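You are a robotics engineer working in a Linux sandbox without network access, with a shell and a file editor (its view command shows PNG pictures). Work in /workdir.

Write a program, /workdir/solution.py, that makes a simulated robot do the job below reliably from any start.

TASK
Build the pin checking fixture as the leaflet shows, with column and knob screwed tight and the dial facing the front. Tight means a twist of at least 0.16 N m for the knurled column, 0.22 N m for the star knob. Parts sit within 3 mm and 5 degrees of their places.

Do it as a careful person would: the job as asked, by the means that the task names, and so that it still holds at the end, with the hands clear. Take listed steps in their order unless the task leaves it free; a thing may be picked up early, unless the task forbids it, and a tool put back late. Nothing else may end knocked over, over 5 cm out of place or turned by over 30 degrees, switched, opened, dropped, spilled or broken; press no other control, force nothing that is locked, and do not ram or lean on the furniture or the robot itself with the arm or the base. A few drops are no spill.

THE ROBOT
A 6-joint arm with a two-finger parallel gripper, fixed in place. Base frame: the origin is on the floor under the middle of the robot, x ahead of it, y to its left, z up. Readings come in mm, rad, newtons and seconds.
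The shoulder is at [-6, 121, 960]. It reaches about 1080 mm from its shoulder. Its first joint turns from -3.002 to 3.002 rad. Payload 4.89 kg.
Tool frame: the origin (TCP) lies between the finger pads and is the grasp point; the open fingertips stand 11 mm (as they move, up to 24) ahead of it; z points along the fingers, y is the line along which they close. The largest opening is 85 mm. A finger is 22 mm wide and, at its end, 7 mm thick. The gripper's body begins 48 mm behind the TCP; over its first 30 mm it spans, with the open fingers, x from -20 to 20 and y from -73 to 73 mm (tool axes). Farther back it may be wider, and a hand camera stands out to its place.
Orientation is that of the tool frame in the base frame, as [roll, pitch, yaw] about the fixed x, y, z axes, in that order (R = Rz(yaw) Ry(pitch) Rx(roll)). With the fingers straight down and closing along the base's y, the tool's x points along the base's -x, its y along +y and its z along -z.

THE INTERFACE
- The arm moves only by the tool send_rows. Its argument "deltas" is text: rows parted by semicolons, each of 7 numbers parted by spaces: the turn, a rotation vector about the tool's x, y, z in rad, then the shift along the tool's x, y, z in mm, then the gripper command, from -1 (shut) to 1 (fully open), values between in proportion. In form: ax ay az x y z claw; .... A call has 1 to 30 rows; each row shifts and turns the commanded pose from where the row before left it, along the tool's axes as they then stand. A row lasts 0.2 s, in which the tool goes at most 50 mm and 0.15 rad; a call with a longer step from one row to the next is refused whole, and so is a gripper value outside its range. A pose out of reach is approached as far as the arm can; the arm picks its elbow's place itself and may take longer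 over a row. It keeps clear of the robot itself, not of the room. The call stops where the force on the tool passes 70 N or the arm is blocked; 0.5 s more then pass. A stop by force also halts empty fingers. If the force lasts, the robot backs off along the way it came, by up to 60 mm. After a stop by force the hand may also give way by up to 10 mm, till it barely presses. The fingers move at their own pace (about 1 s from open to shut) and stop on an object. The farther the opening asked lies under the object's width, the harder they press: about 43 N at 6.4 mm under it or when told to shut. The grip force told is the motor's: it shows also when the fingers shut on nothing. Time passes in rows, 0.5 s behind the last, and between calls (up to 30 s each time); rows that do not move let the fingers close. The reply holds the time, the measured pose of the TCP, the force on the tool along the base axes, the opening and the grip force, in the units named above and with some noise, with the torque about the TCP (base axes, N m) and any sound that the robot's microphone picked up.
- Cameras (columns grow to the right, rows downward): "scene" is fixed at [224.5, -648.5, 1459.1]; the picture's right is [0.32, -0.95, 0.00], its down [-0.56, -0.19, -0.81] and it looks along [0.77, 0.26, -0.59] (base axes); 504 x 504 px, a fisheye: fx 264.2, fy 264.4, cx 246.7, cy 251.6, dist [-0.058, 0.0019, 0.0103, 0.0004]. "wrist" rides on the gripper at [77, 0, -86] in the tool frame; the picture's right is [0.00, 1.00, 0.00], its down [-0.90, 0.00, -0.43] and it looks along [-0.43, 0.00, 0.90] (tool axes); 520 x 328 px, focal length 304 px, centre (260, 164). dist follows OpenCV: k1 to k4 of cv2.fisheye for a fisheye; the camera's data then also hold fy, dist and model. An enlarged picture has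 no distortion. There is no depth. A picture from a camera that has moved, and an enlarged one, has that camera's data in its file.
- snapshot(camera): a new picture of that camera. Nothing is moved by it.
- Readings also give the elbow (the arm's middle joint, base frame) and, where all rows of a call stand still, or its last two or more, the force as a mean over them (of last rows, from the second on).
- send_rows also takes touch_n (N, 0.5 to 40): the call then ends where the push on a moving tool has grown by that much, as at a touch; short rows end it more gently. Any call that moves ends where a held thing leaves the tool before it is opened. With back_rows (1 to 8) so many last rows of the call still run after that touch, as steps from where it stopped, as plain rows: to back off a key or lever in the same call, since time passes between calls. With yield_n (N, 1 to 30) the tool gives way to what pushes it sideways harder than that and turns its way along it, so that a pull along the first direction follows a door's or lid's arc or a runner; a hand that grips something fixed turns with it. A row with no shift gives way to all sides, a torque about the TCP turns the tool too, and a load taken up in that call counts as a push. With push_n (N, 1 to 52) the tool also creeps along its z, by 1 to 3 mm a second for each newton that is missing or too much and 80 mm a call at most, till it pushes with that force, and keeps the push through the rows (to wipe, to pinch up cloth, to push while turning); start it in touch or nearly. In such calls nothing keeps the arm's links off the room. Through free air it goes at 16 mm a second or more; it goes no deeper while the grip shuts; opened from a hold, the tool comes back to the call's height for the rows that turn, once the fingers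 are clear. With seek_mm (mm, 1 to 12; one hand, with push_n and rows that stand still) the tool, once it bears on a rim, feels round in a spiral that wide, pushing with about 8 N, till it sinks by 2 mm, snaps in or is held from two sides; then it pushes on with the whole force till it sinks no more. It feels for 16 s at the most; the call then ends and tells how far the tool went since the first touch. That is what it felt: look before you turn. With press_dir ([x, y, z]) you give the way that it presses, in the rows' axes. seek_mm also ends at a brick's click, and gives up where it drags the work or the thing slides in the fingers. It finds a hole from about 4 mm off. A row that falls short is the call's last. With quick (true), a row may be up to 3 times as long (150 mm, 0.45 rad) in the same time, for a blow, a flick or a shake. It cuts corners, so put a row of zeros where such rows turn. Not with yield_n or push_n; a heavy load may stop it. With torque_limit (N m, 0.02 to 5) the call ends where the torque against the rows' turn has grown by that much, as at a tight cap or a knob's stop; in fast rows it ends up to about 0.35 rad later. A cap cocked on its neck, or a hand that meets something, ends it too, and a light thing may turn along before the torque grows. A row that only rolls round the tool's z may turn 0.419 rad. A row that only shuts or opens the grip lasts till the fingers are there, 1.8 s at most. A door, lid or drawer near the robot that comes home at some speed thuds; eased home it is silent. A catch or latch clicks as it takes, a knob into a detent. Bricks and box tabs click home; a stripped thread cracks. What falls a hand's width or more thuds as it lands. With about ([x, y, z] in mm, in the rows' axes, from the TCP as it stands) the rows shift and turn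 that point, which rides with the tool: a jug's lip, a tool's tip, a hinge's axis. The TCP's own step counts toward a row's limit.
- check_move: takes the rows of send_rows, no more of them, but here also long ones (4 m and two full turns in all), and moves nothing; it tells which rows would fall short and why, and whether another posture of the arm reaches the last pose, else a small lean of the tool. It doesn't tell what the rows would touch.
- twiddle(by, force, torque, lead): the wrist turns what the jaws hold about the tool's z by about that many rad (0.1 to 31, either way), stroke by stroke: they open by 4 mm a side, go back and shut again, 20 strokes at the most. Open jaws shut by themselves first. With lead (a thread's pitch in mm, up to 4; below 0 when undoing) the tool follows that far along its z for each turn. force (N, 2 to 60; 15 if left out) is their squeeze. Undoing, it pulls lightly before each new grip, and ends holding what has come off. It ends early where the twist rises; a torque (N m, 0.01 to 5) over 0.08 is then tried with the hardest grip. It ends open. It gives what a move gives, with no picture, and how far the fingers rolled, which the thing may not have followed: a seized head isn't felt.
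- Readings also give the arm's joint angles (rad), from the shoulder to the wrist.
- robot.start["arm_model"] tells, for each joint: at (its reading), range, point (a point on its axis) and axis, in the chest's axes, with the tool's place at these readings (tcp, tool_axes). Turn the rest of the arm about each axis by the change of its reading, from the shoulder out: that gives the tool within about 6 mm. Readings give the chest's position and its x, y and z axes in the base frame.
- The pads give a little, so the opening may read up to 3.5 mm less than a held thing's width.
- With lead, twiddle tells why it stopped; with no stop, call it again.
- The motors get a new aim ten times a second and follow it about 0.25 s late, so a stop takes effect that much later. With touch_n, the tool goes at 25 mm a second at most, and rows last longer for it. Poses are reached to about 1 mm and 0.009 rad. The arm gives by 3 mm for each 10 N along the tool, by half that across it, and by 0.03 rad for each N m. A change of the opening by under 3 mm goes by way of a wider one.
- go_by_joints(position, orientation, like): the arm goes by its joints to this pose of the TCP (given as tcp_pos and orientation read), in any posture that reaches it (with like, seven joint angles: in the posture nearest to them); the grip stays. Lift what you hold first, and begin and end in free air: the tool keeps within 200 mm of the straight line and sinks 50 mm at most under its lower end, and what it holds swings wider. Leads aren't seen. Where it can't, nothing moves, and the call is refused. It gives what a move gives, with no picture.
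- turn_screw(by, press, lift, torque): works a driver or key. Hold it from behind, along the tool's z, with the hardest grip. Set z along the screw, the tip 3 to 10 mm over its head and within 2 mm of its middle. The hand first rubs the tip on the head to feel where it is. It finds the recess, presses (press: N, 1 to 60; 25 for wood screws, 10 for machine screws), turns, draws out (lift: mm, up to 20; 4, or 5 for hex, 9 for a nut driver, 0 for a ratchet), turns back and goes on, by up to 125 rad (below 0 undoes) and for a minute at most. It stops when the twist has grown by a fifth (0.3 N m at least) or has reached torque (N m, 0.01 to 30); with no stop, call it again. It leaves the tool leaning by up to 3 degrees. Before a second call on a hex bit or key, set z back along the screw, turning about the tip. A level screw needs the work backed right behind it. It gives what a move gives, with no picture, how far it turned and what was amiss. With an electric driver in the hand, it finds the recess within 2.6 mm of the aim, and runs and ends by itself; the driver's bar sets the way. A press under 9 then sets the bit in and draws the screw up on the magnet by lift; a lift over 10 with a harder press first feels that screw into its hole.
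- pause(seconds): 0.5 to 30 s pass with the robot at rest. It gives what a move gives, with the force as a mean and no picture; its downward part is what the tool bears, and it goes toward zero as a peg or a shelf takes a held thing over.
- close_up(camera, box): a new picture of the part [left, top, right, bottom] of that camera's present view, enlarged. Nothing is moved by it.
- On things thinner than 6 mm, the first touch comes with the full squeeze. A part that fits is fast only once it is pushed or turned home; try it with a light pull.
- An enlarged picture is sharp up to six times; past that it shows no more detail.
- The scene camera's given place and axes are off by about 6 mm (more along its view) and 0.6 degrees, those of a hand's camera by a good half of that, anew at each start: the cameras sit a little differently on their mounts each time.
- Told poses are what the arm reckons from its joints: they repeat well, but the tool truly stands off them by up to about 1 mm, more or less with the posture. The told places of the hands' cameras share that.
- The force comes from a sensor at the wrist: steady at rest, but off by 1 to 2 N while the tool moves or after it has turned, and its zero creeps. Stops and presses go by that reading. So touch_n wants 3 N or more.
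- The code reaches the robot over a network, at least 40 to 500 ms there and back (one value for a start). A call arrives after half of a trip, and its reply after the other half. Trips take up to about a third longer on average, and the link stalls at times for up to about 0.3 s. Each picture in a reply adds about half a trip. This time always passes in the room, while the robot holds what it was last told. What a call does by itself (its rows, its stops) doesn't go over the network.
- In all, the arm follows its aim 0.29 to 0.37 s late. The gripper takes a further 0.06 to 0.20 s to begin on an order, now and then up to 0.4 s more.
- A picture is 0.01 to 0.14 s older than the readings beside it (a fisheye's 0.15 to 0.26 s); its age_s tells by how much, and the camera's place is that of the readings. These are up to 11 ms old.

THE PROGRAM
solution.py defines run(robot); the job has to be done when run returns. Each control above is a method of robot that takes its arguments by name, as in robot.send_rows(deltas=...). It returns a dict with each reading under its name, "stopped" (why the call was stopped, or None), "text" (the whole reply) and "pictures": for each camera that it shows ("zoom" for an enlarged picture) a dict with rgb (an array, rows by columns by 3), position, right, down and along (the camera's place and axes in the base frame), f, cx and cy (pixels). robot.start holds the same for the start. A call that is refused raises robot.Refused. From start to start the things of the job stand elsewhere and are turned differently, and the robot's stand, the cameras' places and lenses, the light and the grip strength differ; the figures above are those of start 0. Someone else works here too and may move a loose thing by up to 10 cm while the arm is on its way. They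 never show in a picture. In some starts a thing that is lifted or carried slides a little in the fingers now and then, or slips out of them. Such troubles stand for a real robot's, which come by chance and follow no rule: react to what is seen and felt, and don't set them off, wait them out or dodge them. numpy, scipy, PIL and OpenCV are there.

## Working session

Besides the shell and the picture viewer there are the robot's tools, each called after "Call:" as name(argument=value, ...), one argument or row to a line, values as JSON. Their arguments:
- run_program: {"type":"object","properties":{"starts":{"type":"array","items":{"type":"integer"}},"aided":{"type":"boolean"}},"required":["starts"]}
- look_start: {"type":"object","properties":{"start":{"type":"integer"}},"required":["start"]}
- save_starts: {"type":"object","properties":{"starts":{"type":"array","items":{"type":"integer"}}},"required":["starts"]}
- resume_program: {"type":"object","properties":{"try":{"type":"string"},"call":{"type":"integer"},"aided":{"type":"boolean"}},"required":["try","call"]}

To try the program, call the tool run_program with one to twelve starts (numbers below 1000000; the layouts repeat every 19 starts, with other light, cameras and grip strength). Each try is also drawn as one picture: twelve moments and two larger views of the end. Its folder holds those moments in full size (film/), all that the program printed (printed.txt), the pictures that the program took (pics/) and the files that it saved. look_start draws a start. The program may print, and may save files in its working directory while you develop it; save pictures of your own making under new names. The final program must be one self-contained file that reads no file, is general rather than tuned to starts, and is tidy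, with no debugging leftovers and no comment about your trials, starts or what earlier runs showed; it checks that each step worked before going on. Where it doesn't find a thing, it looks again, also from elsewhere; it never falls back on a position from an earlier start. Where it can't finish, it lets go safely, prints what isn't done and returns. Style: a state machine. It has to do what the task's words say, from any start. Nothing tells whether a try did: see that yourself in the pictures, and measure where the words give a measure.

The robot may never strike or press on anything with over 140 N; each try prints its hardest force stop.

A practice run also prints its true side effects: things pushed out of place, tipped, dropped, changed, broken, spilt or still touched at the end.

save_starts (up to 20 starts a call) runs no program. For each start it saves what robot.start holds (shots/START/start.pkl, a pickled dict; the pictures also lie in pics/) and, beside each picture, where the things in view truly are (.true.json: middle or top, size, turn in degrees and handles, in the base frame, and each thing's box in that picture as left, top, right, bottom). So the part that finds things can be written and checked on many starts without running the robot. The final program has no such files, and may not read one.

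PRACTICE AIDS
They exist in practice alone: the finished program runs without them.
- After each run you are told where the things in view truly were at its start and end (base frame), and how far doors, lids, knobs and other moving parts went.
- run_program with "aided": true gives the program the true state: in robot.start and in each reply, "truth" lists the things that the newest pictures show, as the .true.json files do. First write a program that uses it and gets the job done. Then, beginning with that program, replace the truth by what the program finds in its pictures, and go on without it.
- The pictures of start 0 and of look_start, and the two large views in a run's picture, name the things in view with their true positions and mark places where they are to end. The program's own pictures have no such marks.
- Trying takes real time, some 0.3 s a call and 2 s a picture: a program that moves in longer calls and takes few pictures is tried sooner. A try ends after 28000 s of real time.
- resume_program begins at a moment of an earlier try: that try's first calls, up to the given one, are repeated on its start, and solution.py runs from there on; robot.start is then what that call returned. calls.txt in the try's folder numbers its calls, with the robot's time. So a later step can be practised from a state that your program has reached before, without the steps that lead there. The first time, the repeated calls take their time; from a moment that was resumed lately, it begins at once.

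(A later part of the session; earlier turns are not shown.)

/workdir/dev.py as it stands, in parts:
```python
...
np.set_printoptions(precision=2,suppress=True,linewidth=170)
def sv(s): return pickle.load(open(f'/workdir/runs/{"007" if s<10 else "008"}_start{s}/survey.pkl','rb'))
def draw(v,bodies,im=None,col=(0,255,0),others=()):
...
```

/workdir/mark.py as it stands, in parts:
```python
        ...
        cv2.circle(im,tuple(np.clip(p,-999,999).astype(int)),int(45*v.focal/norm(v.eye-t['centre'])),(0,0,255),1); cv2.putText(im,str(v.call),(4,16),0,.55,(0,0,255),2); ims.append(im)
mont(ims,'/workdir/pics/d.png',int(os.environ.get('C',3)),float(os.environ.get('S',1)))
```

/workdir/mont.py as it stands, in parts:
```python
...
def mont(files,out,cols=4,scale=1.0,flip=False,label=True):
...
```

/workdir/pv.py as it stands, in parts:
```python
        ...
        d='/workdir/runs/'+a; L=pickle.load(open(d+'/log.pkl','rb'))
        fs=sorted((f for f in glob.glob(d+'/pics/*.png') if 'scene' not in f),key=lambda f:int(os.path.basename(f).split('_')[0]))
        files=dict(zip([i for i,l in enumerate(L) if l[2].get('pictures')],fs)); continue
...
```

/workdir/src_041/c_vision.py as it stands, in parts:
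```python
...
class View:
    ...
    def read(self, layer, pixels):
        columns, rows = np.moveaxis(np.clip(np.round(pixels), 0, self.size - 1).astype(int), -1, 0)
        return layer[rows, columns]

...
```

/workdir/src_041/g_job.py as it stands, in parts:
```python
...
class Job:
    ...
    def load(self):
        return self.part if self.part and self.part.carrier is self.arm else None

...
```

```bash
cd /workdir && python - <<'E'
import json,glob,os
fs=sorted(glob.glob('runs/041_start205/pics/*.json'),key=lambda f:int(os.path.basename(f).split('_')[0]))
print(open(fs[10]).read()[:600])
print(len(fs))
s=''
for f in fs[100:]:
    j=json.load(open(f)); p=j['position']
    s+='%s(%d,%d,%d) '%(os.path.basename(f)[:-5].replace('_zoom','z').replace('_wrist','w'),*p)
print(s)
E
grep -c . runs/041_start205/calls.txt; grep twiddle runs/041_start205/calls.txt
```

```text
{"position": [624.5, -10.9, 1174.8], "right": [-0.0045, 1.0, 0.0006], "down": [0.7702, 0.0031, 0.6378], "along": [0.6378, 0.0034, -0.7702], "f": 486.3, "cx": 416.0, "cy": 262.4, "age_s": 0.027}
336
308z(600,182,983) 309z(600,182,983) 312w(323,39,1045) 314z(419,155,972) 316z(533,90,921) 321z(533,90,852) 324w(528,275,992) 326z(528,275,978) 327w(528,275,978) 333z(527,275,926) 339z(520,277,1001) 340z(520,277,1001) 342z(593,180,1001) 343z(593,180,1001) 345w(359,382,1041) 348z(426,411,928) 350z(375,513,923) 355z(374,515,853) 362w(532,394,1058) 364w(464,202,1057) 367w(658,141,1058) 370z(645,365,971) 372z(563,328,970) 374z(719,315,971) 380w(586,407,1058) 382w(450,257,1057) 384w(605,125,1057) 387z(714,316,967) 390z(603,174,966) 392z(731,190,966) 397w(457,312,1057) 399w(548,131,1058) 401w(727,226,1057) 404w(260,-249,1038) 406w(349,16,1038) 408w(430,381,1038) 410w(642,377,1037) 412w(578,26,1037) 415z(738,270,988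) 417z(570,204,989) 420z(725,182,988) 423z(598,375,1038) 425z(511,216,1037) 427z(689,185,1038) 429z(665,203,1001) 430z(665,203,1001) 432z(543,206,1001) 433z(543,206,1001) 435z(586,159,1047) 437z(535,272,999) 443z(532,274,930) 447z(529,276,928) 453z(520,277,1000) 454z(520,277,1000) 456z(593,181,1001) 457z(593,181,1001) 462w(689,367,1058) 464w(487,360,1058) 466w(498,158,1057) 469w(427,-81,1037) 471w(300,250,1038) 473w(259,548,1038) 475w(524,585,1038) 477z(583,428,934) 479z(539,414,934) 481z(628,418,934) 486w(531,393,1059) 488w(466,203,1058) 490w(658,141,1058) 493z(741,226,982) 495z(569,206,982) 497z(724,184,982) 503w(587,406,1058) 505w(450,257,1058) 507w(603,124,1057) 510w(320,-103,1039) 512w(257,147,1038) 514w(280,440,1037) 516z(504,676,1000) 518z(481,522,999) 520z(625,579,999) 525w(459,311,1057) 527w(548,131,1058) 529w(727,228,1057) 532w(262,-253,1035) 534w(350,16,1038) 536w(429,380,1038) 538w(642,378,1038) 540w(578,27,1039) 542w(520,-280,1039) 544z(919,-226,934) 546z(761,-297,934) 548z(867,-370,934) 555w(689,368,1058) 557w(487,361,1057) 559w(499,157,1058) 561w(428,-82,1038) 563w(298,249,1038) 565w(259,549,1038) 567w(524,583,1037) 569z(659,760,1020) 571z(569,614,982) 573z(695,729,1019) 577z(582,726,950) 579z(551,566,950) 581z(704,620,950) 583z(669,566,944) 585z(552,587,928) 590z(551,588,858) 594z(429,-195,919) 604z(617,553,926) 606z(543,641,922) 611w(532,395,1058) 613w(464,202,1057) 615w(658,141,1058) 618z(647,359,985) 620z(565,321,985) 622z(719,307,984) 628w(587,407,1058) 630w(450,256,1057) 632w(603,124,1057) 634w(320,-103,1038) 636w(257,146,1037) 638w(282,441,1037) 640w(514,474,1038) 642w(508,172,1039) 644w(545,-123,1036) 646z(925,-331,936) 648z(752,-306,934) 650z(845,-433,934) 657w(457,311,1055) 659w(548,131,1058) 661w(726,226,1058) 663w(263,-252,1035) 665w(348,16,1037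) 667w(428,380,1037) 669w(642,379,1038) 671w(577,27,1036) 674z(711,329,980) 677z(602,185,980) 679z(729,203,980) 685w(689,368,1057) 687w(488,361,1058) 689w(498,157,1057) 691w(428,-82,1037) 693w(300,249,1037) 695w(262,549,1038) 697w(524,584,1038) 699z(659,760,1019) 701z(568,614,981) 703z(696,730,1019) 710w(532,393,1057) 712w(465,203,1058) 714w(658,141,1057) 716w(280,-144,1038) 718w(268,92,1035) 720w(322,401,1038) 722z(556,428,935) 724z(509,413,934) 726z(600,420,934) 731w(586,406,1058) 733w(450,256,1057) 735w(604,125,1057) 739z(667,433,891) 741z(590,179,981) 743z(746,173,958) 748w(457,312,1057) 750w(548,130,1057) 752w(727,227,1058) 754w(260,-251,1037) 756w(350,16,1038) 758w(430,381,1038) 760w(642,376,1037) 762w(578,27,1040) 764z(675,366,964) 767z(703,194,963) 769z(738,224,964) 775w(688,367,1057) 777w(487,361,1057) 779w(499,158,1057) 781w(427,-81,1038) 783w(298,249,1037) 785w(261,548,1037) 787w(524,584,1036) 789z(659,760,1020) 791z(569,615,981) 793z(696,728,1020) 799w(530,393,1057) 802w(465,203,1058) 804w(657,140,1057) 807z(650,382,936) 809z(551,220,958) 811z(672,174,958) 816w(588,406,1058) 818w(449,256,1057) 820w(604,124,1058) 822w(318,-102,1038) 824w(258,147,1038) 826w(282,440,1038) 828w(515,474,1038) 830w(508,170,1037) 832w(545,-123,1039) 834w(787,-134,1039) 837z(875,-203,943) 839z(721,-231,944) 841z(823,-349,943) 847w(458,312,1057) 849w(548,131,1058) 851w(727,227,1056) 853w(263,-253,1035) 855w(348,16,1036) 857w(430,381,1038) 859w(642,377,1037) 861w(578,26,1038) 863w(519,-280,1037) 865z(903,-180,941) 867z(749,-214,943) 869z(856,-329,942) 876w(688,367,1057) 878w(485,359,1058) 880w(499,158,1057) 882w(427,-81,1038) 884w(300,250,1038) 886w(259,548,1037) 888w(524,583,1037) 890z(663,760,1019) 892z(572,614,982) 894z(700,729,1018) 900w(532,393,1056) 902w(464,202,1058) 904w(658,141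,1057) 906w(280,-144,1037) 908w(270,91,1038) 911z(646,273,957) 913z(542,158,958) 915z(694,126,958) 
854
190 415.6 s twiddle
191 462.4 s twiddle
```

```bash
cd /workdir && cat > pq.py <<'E'
"""python pq.py RUN index...: pictures of a final-build run by their file numbers."""
import sys,glob,os,cv2
from mont import mont
d='/workdir/runs/'+sys.argv[1]
fs={int(os.path.basename(f).split('_')[0]):f for f in glob.glob(d+'/pics/*.png') if 'scene' not in f}
ims=[]
for a in sys.argv[2:]:
    c=min(i for i in fs if i>=int(a)); im=cv2.imread(fs[c]); cv2.putText(im,str(c),(4,16),0,.55,(0,0,255),2); ims.append(im)
mont(ims,'/workdir/pics/d.png',int(os.environ.get('C',3)),float(os.environ.get('S',1)))
E
python pq.py 041_start205 345 350 355 362 364 367 370 372 374 380 382 384 387 390 392; cat mont.py
```

```text
import sys,cv2,numpy as np
def mont(files,out,cols=4,scale=1.0,flip=False,label=True):
    ims=[]
    for f in files:
        im=cv2.imread(f) if isinstance(f,str) else f
        if flip: im=im[::-1,::-1].copy()
        if scale!=1: im=cv2.resize(im,None,fx=scale,fy=scale,interpolation=cv2.INTER_AREA)
        if label and isinstance(f,str): cv2.putText(im,f.split('/')[-1][:-4],(3,14),0,.5,(0,0,255),1)
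        ims.append(im)
    h=max(i.shape[0] for i in ims); w=max(i.shape[1] for i in ims)
    ims=[cv2.copyMakeBorder(i,0,h-i.shape[0],0,w-i.shape[1],0) for i in ims]
    while len(ims)%cols: ims.append(ims[0]*0)
    cv2.imwrite(out,np.vstack([np.hstack(ims[i:i+cols]) for i in range(0,len(ims),cols)]))
if __name__=='__main__':
    mont(sys.argv[4:],sys.argv[1],int(sys.argv[2]),float(sys.argv[3]))
```

View /workdir/pics/d.png

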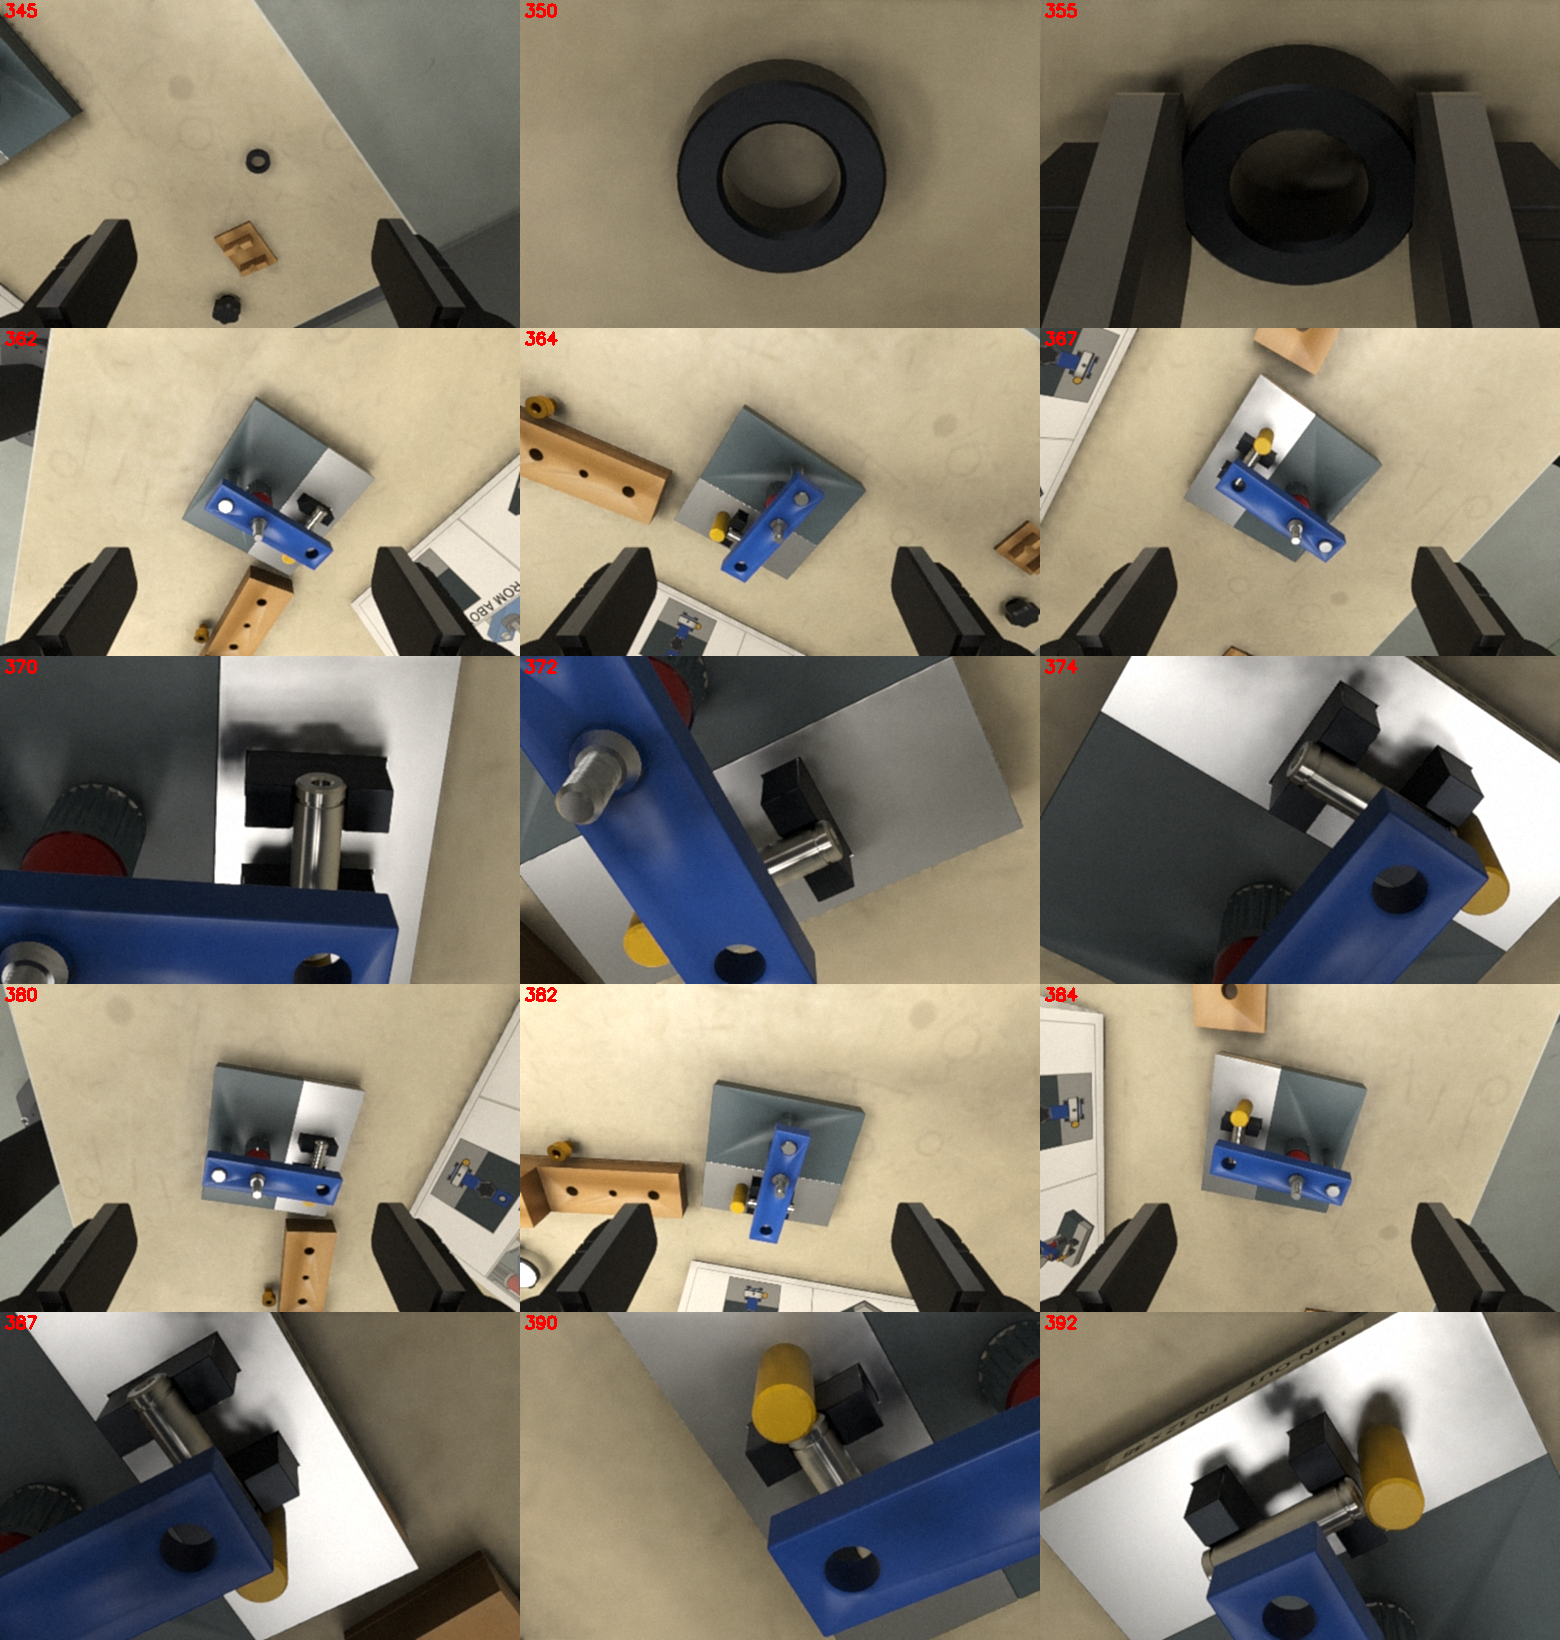

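```bash
cd /workdir && python pq.py 041_start205 404 406 408 410 412 469 471 473 475 510 512 514 542 640 834 477 516 569 577 594 604
```

```text
(no output)
```

View /workdir/pics/d.png

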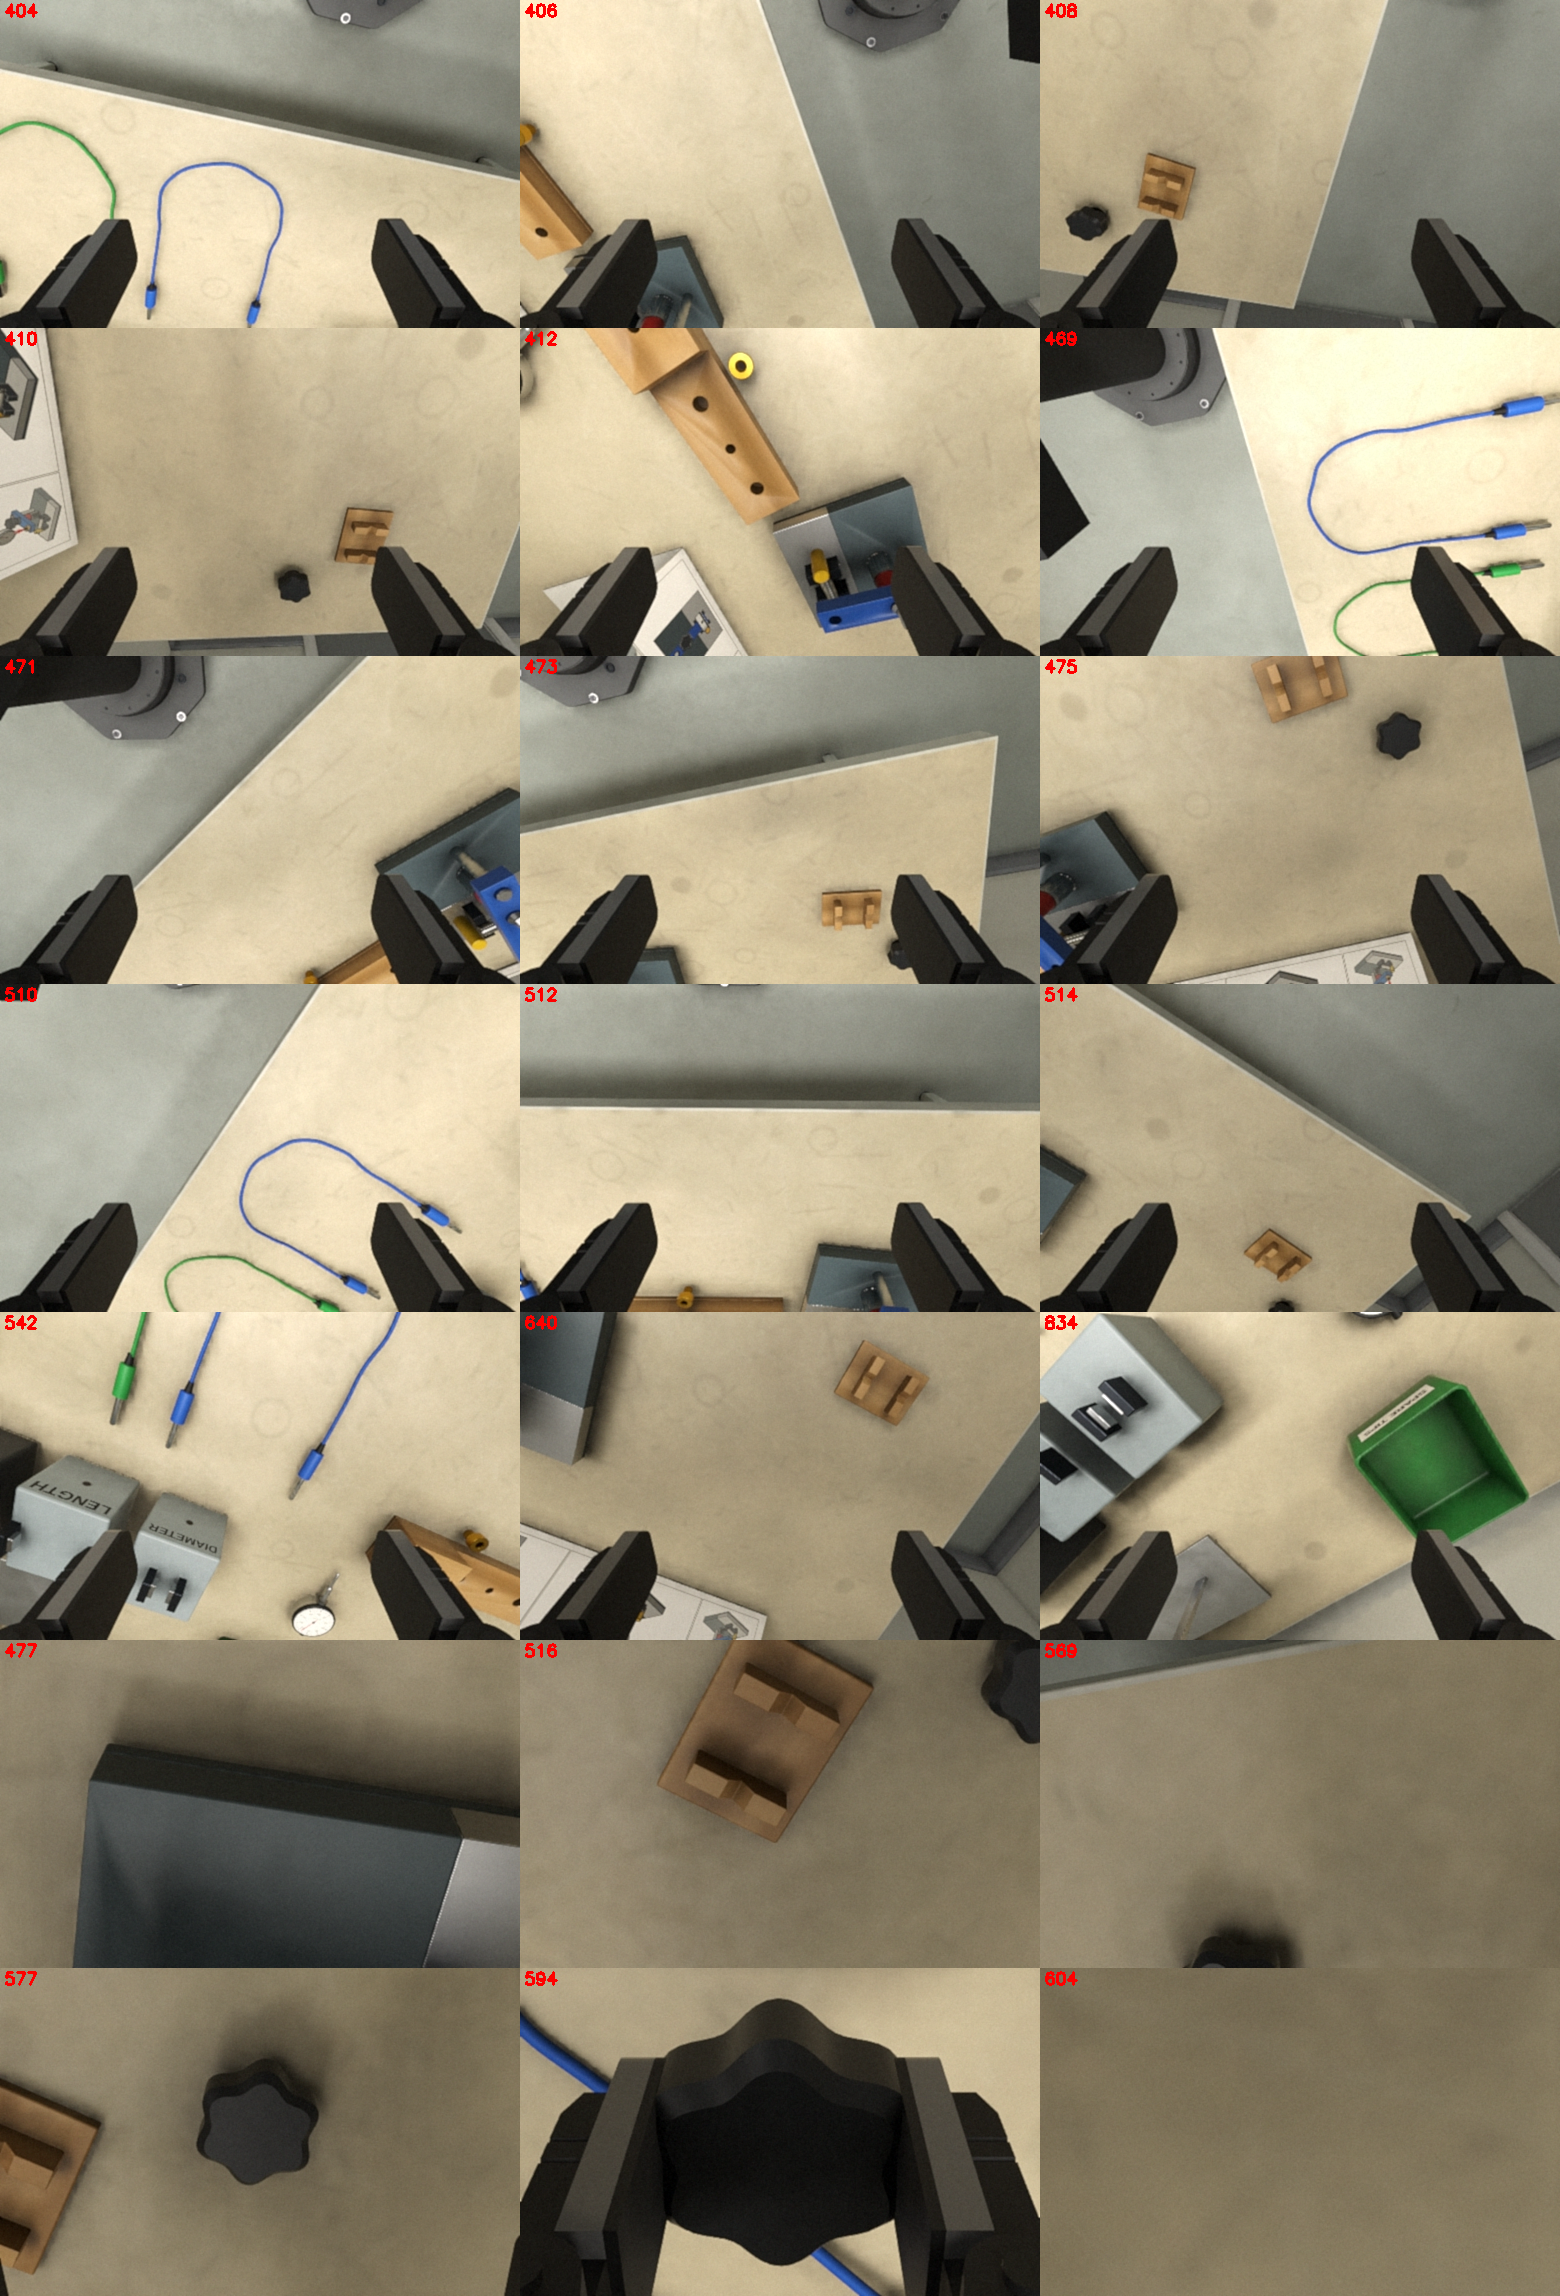

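```bash
cd /workdir && cat build.sh; cat src/z_dev.py; cat resume.py; sed -n 318,345p runs/041_start205/calls.txt
```

```text
#!/bin/bash
# ./build.sh [dev]
cd /workdir
if [ "$1" = dev ]; then cat src/[a-y]_*.py z_dev.py > solution.py; else cat src/[a-y]_*.py | grep -v 'self\.trace(' > solution.py; fi
python -c "import ast;ast.parse(open('solution.py').read())"
"""python resume.py RUN CALL [experiment.py]: builds the dev solution with the state of RUN at its last 'choose' at or before CALL."""
import sys,os,pickle,base64,zlib,subprocess
d='/workdir/runs/'+sys.argv[1]; call=int(sys.argv[2])
states=pickle.load(open(d+'/states.pkl','rb'))
c=max(k for k in states if k<=call); print('resume at call',c)
subprocess.run(['/workdir/build.sh','dev'])
with open('/workdir/solution.py','a') as f:
    f.write('\n\nimport base64, zlib\nRESUME = pickle.loads(zlib.decompress(base64.b64decode(%r)))\n'%base64.b64encode(zlib.compress(pickle.dumps(states[c]))))
    if len(sys.argv)>3: f.write(open(sys.argv[3]).read()+'\nEXPERIMENT = experiment\n')
318 697.6 s send_rows
319 699.2 s send_rows
320 702.6 s send_rows
321 704.6 s send_rows
322 706.4 s send_rows
323 706.5 s snapshot
324 710.4 s send_rows
325 710.5 s snapshot
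326 714.4 s send_rows
327 714.5 s snapshot
328 733.3 s send_rows
329 734.3 s send_rows
330 734.4 s close_up
331 737.1 s send_rows
332 737.2 s close_up
333 741.7 s send_rows
334 741.8 s close_up
335 753.2 s send_rows
336 756.6 s send_rows
337 757.5 s send_rows
338 760.4 s send_rows
339 760.5 s snapshot
340 764.1 s send_rows
341 764.2 s snapshot
342 768.3 s send_rows
343 768.4 s snapshot
344 787.6 s send_rows
345 788.6 s send_rowscat: src/z_dev.py: No such file or directory
```

```bash
cd /workdir && cat src/f_plan.py; cat src/e_arm.py
```

```text
# ---------------------------------------------------------------- planning

CRUISE = BENCH + 175    # on longer ways, the hand and its load stay above this
LEANS = all_round(24) + [side * degrees * DEGREE for side in (-1, 1) for degrees in (22.5, 37.5)]


@dataclass
class Plan:
    """How a part is to be held and where it is to go."""
    hold: np.ndarray        # the tool's pose in the part's frame
    width: float
    opening: float          # of the fingers on the way in
    goal: np.ndarray        # the part's pose there: in the base's frame if it is to be fitted
    fitting: bool


@functools.lru_cache(maxsize=None)
def hand_cloud(width):
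    return np.vstack([shape.cloud for shape in hand(width)])


@functools.lru_cache(maxsize=None)
def holds(kind):
    """All poses of the tool in a part's frame at which the pads bear on it; with the width and a cost of each."""
    found = []
    for rank, grip in enumerate(kind.grips):
        patch, reach = np.insert(grip.patch, 1, 0, axis=1), finger_reach(grip.width)
        usual = None
        for lean, slide, less in itertools.product(LEANS, (0, -4, 4, -8, 8), (0, -3, 1.5, 3, 5, 7.5, 11, 16, 22)):
            tool = turn(y=lean) @ shift(slide, 0, grip.depth - less - reach)
            x, _, z = apply(inverse(tool), patch).T
            bearing = np.clip((reach - z - 1.5) / 3, 0, 1) @ ((abs(x) < 10) & (z > reach - 34))
            usual = usual or bearing
            if bearing >= 0.2 * usual:
                cost = 2 * rank + 10 * max(0.0, 1 - bearing / usual) + abs(slide) / 4 + abs(less) / 6
                found += [(frame @ tool, grip.width, cost) for frame in grip.frames]
    return [np.array(column) for column in zip(*found)]


def lean_of(tools):
    return np.arccos(np.clip(-tools[..., 2, 2], -1, 1))


def leaning_costs(tools, widths, most):
    """The cost of each pose's lean; infinite beyond `most` degrees, and where a fingertip would meet the bench."""
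    x, y, z, height = tools[:, 2].T
    lowest = height + z * finger_reach(widths) - abs(x) * 11 - abs(y) * (widths / 2 + 7.5)
    return np.where((lean_of(tools) > most * DEGREE) | (lowest < BENCH + 0.9), math.inf, 6 * lean_of(tools))


def backed_off(tool, shape, pose):
    """The pose of the tool, drawn back along its z, at which the fingertips are well clear of a body."""
    nearest = apply(inverse(tool) @ pose, shape.points)[:, 2].min()
    return tool @ shift(z=min(-70.0, nearest - 55))


class Planner:
    """Chooses holds, places, viewpoints and ways that keep clear of all things on the bench."""

    def __init__(self, world, camera):
        self.world, self.camera = world, camera
        self.shunned = []       # poses of the tool at which something went wrong

    def mishaps_near(self, tool):
        return sum(norm(tool[:3, 3] - pose[:3, 3]) < 80 and angle_apart(pose, tool) < 20 * DEGREE
                   for pose in self.shunned)

    def crowding(self, tool, opening, without=(), load=None, least=0.5, wanted=6.0):
        """A cost that grows as the hand nears anything; infinite where it would touch, or can't get there."""
        posture, mishaps = Posture(tool), self.mishaps_near(tool)
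        if not posture.reachable or mishaps > 3:
            return math.inf
        cloud, links = apply(tool, hand_cloud(round(opening))), posture.links
        if cloud[:, 2].min() < BENCH + 0.9 or links[:, 2].min() < BENCH + LINK_RADIUS + 40:
            return math.inf
        if load:
            cloud = np.vstack([cloud, apply(tool @ load.place, load.kind.shape.cloud)])
            without = (*without, load)
        gap = min(self.world.gap(cloud, wanted, without),
                  self.world.gap(links, LINK_RADIUS + wanted, without) - LINK_RADIUS)
        if gap < least:
            return math.inf
        awkward = 3 * max(0.0, 1 - posture.slack / 25) + 12 * max(0, mishaps - 1)
        return 10 * (1 - gap / wanted) ** 2 + self.world.risk(cloud) + awkward

    def way_in(self, part, pose, tool, width, openings, least, wanted):
        """The cost of bringing the hand round a part at a pose (or away from it), and the best opening for that."""
        shape = part.kind.shape
        cost = self.crowding(tool, width, [part], None, least, wanted)
        if cost == math.inf or shape.gap(apply(inverse(pose) @ tool, hand_cloud(round(width + 3))), 1) < 0.4:
            return math.inf, None
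        back = backed_off(tool, shape, pose)
        choices = []
        for opening in openings:
            way = [tool, tool @ shift(z=-15), tool @ shift(z=-35), back]
            worst = max(self.crowding(pose, opening, [part], None, least, wanted) for pose in way)
            choices.append((worst + len(choices), opening))
            if choices[-1][0] < len(choices):
                break
        worst, opening = min(choices)
        return max(cost, worst), opening

    def plan(self, part, goals, lean, least):
        """The best way to bring a part to one of the (cost, pose) goals, with the hand leaning there by at most
        `lean` degrees: hold, width, opening and goal. `least` is the room that the hand needs where it picks."""
        tools, widths, costs = holds(part.kind)
        priors = costs + leaning_costs(part.pose @ tools, widths, 62) + np.array(
            [cost + 2 * leaning_costs(pose @ tools, widths, lean) for cost, pose in goals])
        picks, places, best, lowest = {}, {}, None, math.inf
        order = np.argsort(priors, axis=None)[:np.isfinite(priors).sum()]
        for g, k in zip(*np.unravel_index(order, priors.shape)):
            if priors[g, k] >= lowest - 0.5 or len(picks) + len(places) > 5000:
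                break
            if k not in picks:
                openings = [min(OPEN, widths[k] + more) for more in (16, 8)]
                picks[k] = self.way_in(part, part.pose, part.pose @ tools[k], widths[k], openings, least, 5)
            if priors[g, k] + picks[k][0] >= lowest:
                continue
            goal = goals[g][1]
            key = (goal @ tools[k] * [100, 100, 100, 2]).round().astype(int).tobytes()
            if key not in places:
                places[key] = self.way_in(part, goal, goal @ tools[k], widths[k], [widths[k] + 7], 0.5, 2.5)[0]
                if not Posture(shift(z=part.kind.entry + 25) @ goal @ tools[k]).reachable:
                    places[key] = math.inf
            rolls = sum(max(0.0, abs(Posture(pose @ tools[k]).roll) - 1.5) for pose in (part.pose, goal))
            total = priors[g, k] + picks[k][0] + places[key] + rolls
            if total < lowest:
                best, lowest = (tools[k], widths[k], picks[k][1], goal), total
        return best

    def seats(self, part):
        """The (cost, pose) goals at which a part may be fitted. The dial can be turned once it is in."""
        seat = self.world.base.pose @ part.seat
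        if part.kind is KINDS['dial']:
            return [(bool(angle) * 8 + abs(angle), seat @ turn(z=angle)) for angle in all_round(24)]
        twins = [shift(z=part.kind.drop) @ seat @ turn(z=angle) for angle in all_round(part.kind.sides or 24)]
        if part.kind is KINDS['pin']:
            return [(0, twin @ shift(z=0.4) @ flip) for twin in twins for flip in (np.eye(4), DOWN)]
        return [(0, twin) for twin in twins]

    def plan_fitting(self, part):
        found = self.plan(part, self.seats(part), part.kind.lean, 2.0)
        return found and Plan(*found[:3], inverse(self.world.base.pose) @ found[3], True)

    def free_places(self, part):
        """For each way in which a part can rest, the usual one first: its (cost, pose) goals on free spots."""
        spots, kind = self.world.free_spots(part), part.kind
        slanted = [resting(kind.shape, slant) for slant in kind.slants]
        for rest in [kind.rests[0], *slanted, *kind.rests[1:]] if spots else ():
            middle = apply(rest, kind.shape.middle) * [1, 1, 0]
            yield [(k / 2, shift(*spot) @ turn(z=angle) @ shift(*-middle) @ rest)
                   for k, spot in enumerate(spots) for angle in all_round(8)]

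    def plan_moving(self, part):
        for goals in self.free_places(part):
            found = self.plan(part, goals, 77, 0.5)
            if found:
                return Plan(*found, False)
        return None

    def plan_putting_away(self, part, width):
        """A plan that sets the held part down on a free spot: as it can rest, or else as it hangs."""
        hold, spins = inverse(part.place), [turn(z=angle) for angle in all_round(1 if part.kind.sides else 24)]
        for goals in self.free_places(part):
            choices = [(cost + 12 * lean_of(pose @ spin @ hold), pose @ spin) for cost, pose in goals for spin in spins]
            for _, goal in sorted(choices, key=lambda choice: choice[0])[:48]:
                tool = shift(z=3) @ goal @ hold
                if lean_of(tool) < 70 * DEGREE and self.crowding(tool, width + 7, [part]) < math.inf:
                    return Plan(hold, width, width + 7, goal, False)
        for spot in self.world.free_spots(part):
            goal = shift(*spot + 8 * UP) @ resting(part.kind.shape, shift(*-part.middle) @ part.pose)
            return Plan(hold, width, width + 7, goal, False)
        return None

    def vantage(self, thing, point, distance, azimuth, opening, load=None):
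        """A pose of the tool from which the camera sees a point from a distance, if it can along an azimuth."""
        aim = apply(self.camera.mount, [0, 0, distance])
        options = sorted((2 * abs(offset) + abs(tilt) / 10, offset, tilt)
                         for offset in all_round(12) for tilt in (0, 12, -12, 24, 36))
        best, lowest = None, math.inf
        for cost, offset, tilt in options:
            if cost >= lowest:
                break
            tool = shift(*point) @ turn(z=azimuth + offset) @ turn(y=-tilt * DEGREE) @ DOWN @ shift(*-aim)
            cost += self.crowding(tool, opening, load=load, least=10, wanted=25)
            if cost < lowest and thing and thing.pose is not None:
                cost += 6 * self.world.share_hidden(thing, (tool @ self.camera.mount)[:3, 3])
            if cost < lowest:
                best, lowest = tool, cost
        if best is None:
            raise Trouble('there is no place to look from')
        return best

    def route(self, start, goal, opening, load):
        """Poses that lead from start to goal, over the top of everything unless the way is short."""
        a, b = Posture(start).polar, Posture(goal).polar
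        hang = 30 if load is None else max(30, np.linalg.norm(apply(load.place, load.kind.shape.points), axis=1).max())
        short = norm(start[:3, 3] - goal[:3, 3]) < 130 or min(a[2], b[2]) > CRUISE + hang
        ways = [[a, b]] if short else []
        for more, radius in ((0, 1200), (0, 680), (70, 680), (140, 560)):
            tops = [np.r_[p[:2], max(p[2], CRUISE + hang + more), p[3:]] for p in (a, b)]
            inner = [np.r_[p[0], min(p[1], radius), p[2:]] for p in tops]
            ways.append([a, tops[0], inner[0], inner[1], tops[1], b])
        best, lowest = None, math.inf
        for way in ways:
            poses = self.along(way)
            cost = sum(min(50.0, self.crowding(pose, opening, load=load, wanted=15)) for pose in poses[:-1])
            if cost < lowest:
                best, lowest = poses, cost
            if cost < 8:
                break
        return [pose for pair in zip([start] + best[:-1], best[:-1] + [goal]) for pose in steps_between(*pair, 46, 0.145)]

    @staticmethod
    def within_reach(polar):
        """The pose at polar coordinates, drawn in or out to where the arm reaches."""
        polar = polar.copy()
        posture = Posture.at(polar)
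        while posture.slack < 5 and abs(polar[1] - 560) > 8:
            polar[1] += 8 * np.sign(560 - polar[1])
            posture = Posture.at(polar)
        return posture.pose

    def along(self, way):
        """Poses between the polar corners of a way."""
        poses = []
        for a, b in zip(way, way[1:]):
            bearing, radius, height, outward, sideways, roll = b - a
            length = norm([bearing * max(a[1], b[1]), radius, height])
            count = math.ceil(max(length / 40, norm([abs(roll) + abs(bearing), 1.4 * outward, 1.4 * sideways]) / 0.135))
            poses += [self.within_reach(polar) for polar in np.linspace(a, b, count + 1)[1:]]
        return poses or [Posture.at(way[-1]).pose]


# ---------------------------------------------------------------- the arm

SHOULDER = np.array([60.0, 0.0, 960.0])
UPPER_ARM, FOREARM, WRIST_OFFSET, WRIST_LINK, HAND_LENGTH = 425.0, 392.0, 134.0, 100.0, 242.0
LINK_RADIUS = 44
OPEN = 85
LEAST_TURN = 0.009


def bearing_of(point):
    return math.atan2(point[1] - SHOULDER[1], point[0] - SHOULDER[0])


class Trouble(Exception):
    """A step didn't go as planned."""


class Posture:
    """How the arm stands, with its elbow up, for a pose of the tool."""

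    def __init__(self, pose):
        self.pose = pose
        pointing = pose[:3, 2]
        self.wrist = pose[:3, 3] - HAND_LENGTH * pointing
        x, y, _ = self.wrist - SHOULDER
        self.swing = math.atan2(y, x) - math.asin(min(1.0, WRIST_OFFSET / math.hypot(x, y)))
        self.outward = np.array([math.cos(self.swing), math.sin(self.swing), 0])
        self.sideways = np.array([-math.sin(self.swing), math.cos(self.swing), 0])
        along_link = self.sideways @ pose[:3, :2]
        self.roll = math.atan2(along_link[0], along_link[1])
        link = pose[:3, :2] @ [-math.cos(self.roll), math.sin(self.roll)]
        self.knuckle = self.wrist - WRIST_LINK * link
        out, up = (self.knuckle - SHOULDER) @ self.outward, self.knuckle[2] - SHOULDER[2]
        self.span = max(math.hypot(out, up), 1.0)
        cosine = (UPPER_ARM ** 2 + self.span ** 2 - FOREARM ** 2) / (2 * UPPER_ARM * self.span)
        self.shoulder_angle = math.atan2(out, up) - math.acos(np.clip(cosine, -1, 1))

    @property
    def slack(self):
        """About how many mm the tool is inside what the arm reaches without coming near the robot's body."""
        farthest_back = np.interp(self.swing, [0.1, 0.25], [-0.62, -0.3])
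        return min(806 - self.span, self.span - 153, (self.shoulder_angle - farthest_back) * 300)

    @property
    def reachable(self):
        """Whether the arm gets there. A hand that points along the wrist's offset brings its camera near the arm."""
        across = self.pose[:3, 2] @ self.sideways
        camera_clear = abs(across) < 0.87 and (across > -0.82 or -1.4 < self.roll < 0.25)
        return self.slack > 0 and abs(self.roll) < 2.98 and camera_clear

    @property
    def links(self):
        """Points along the middle of the wrist's housings and of the forearm."""
        elbow = SHOULDER + UPPER_ARM * (math.sin(self.shoulder_angle) * self.outward + math.cos(self.shoulder_angle) * UP)
        flange, forearm_end = self.wrist + 100 * self.pose[:3, 2], self.knuckle - WRIST_OFFSET * self.sideways
        joints = [flange, self.wrist, self.knuckle, forearm_end]
        housings = [np.linspace(a, b + 30 * (b - a) / norm(b - a), 6) for a, b in zip(joints, joints[1:])]
        return np.vstack([*housings, np.linspace(forearm_end, elbow, 12)])

    @property
    def polar(self):
        """The TCP's bearing, radius and height, the tool's lean outward and sideways, and its roll."""
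        x, y, _ = self.pose[:3, 3] - SHOULDER
        bearing = math.atan2(y, x)
        lean = (turn(z=-bearing) @ self.pose)[:2, 2]
        return np.array([bearing, math.hypot(x, y), self.pose[2, 3], *lean, self.roll])

    @classmethod
    def at(cls, polar):
        bearing, radius, height, outward, sideways, roll = polar
        lean = math.hypot(outward, sideways)
        tip = np.array([sideways, -outward]) * math.asin(lean) / max(lean, 1e-9)
        pose = shift(*SHOULDER[:2]) @ turn(z=bearing) @ shift(radius, 0, height) @ turn(*tip) @ DOWN
        return cls(pose @ turn(z=roll - cls(pose).roll))


def steps_between(start, end, length, angle=0.13):
    """Poses along the straight way from start to end, at most a length and an angle apart."""
    way, vector = end[:3, 3] - start[:3, 3], turn_vector(inverse(start) @ end)
    count = max(1, math.ceil(norm(way) / length), math.ceil(norm(vector) / angle))
    return [shift(*way * k / count) @ start @ turn(*vector * k / count) for k in range(1, count + 1)]


class Arm:
    """The robot's controls, by poses in the base frame, and its newest readings."""

    def __init__(self, robot):
        self.robot = robot
        self.opening = OPEN
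        self.note(robot.start)

    def note(self, reply):
        self.reply = reply
        self.pose = shift(*reply['tcp_pos'])
        self.pose[:3, :3] = Rotation.from_euler('xyz', reply['orientation']).as_matrix()
        self.width = reply['width']
        return reply

    @property
    def height(self):
        return self.pose[2, 3]

    @property
    def twist(self):
        """The torque against a turn of the tool about its z."""
        return -float(self.pose[:3, 2] @ self.reply['wrist_torque'])

    def follow(self, poses, rests=1, **options):
        """Goes through the poses, a row for each, and returns why it was stopped, if it was.
        The robot rounds each row's numbers, so the next row makes up for that."""
        aim, rows = self.pose, []
        for pose in poses + poses[-1:] * rests:
            step = inverse(aim) @ pose
            vector, way = turn_vector(step).round(3), step[:3, 3].round(1)
            aim = aim @ shift(*way) @ turn(*vector)
            rows.append(' '.join(f'{value:.3f}' for value in (*vector, *way, 2 * self.opening / OPEN - 1)))
        for first in range(0, len(rows), 30):
            if self.note(self.robot.send_rows(deltas=';'.join(rows[first:first + 30]), **options))['stopped']:
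                break
        return self.reply['stopped']

    def glide(self, goal, pace=20, tip=(0, 0, 0), **options):
        """Goes straight to a pose, at `pace` mm a row. The arm moves in whole mm and in whole least turns along
        the base's axes; of such moves, that one is taken which brings the tool's point `tip` nearest its place."""
        vector = np.round(turn_vector(goal @ inverse(self.pose)) / LEAST_TURN) * LEAST_TURN
        turned = shift(*self.pose[:3, 3]) @ turn(*vector) @ shift(*-self.pose[:3, 3]) @ self.pose
        end = shift(*np.round(apply(goal, tip) - apply(turned, tip))) @ turned
        return self.follow(steps_between(self.pose, end, pace), **options)

    def move_by(self, way, pace, **options):
        return self.glide(shift(*way) @ self.pose, pace, **options)

    def miss(self, goal):
        """How far the tool is from a pose, in mm, with each degree counted as one more."""
        return norm(goal[:3, 3] - self.pose[:3, 3]) + angle_apart(goal, self.pose) / DEGREE

    def set_opening(self, opening, rests=0):
        self.opening = float(np.clip(opening, 0, OPEN))
        self.follow([self.pose], rests)
```

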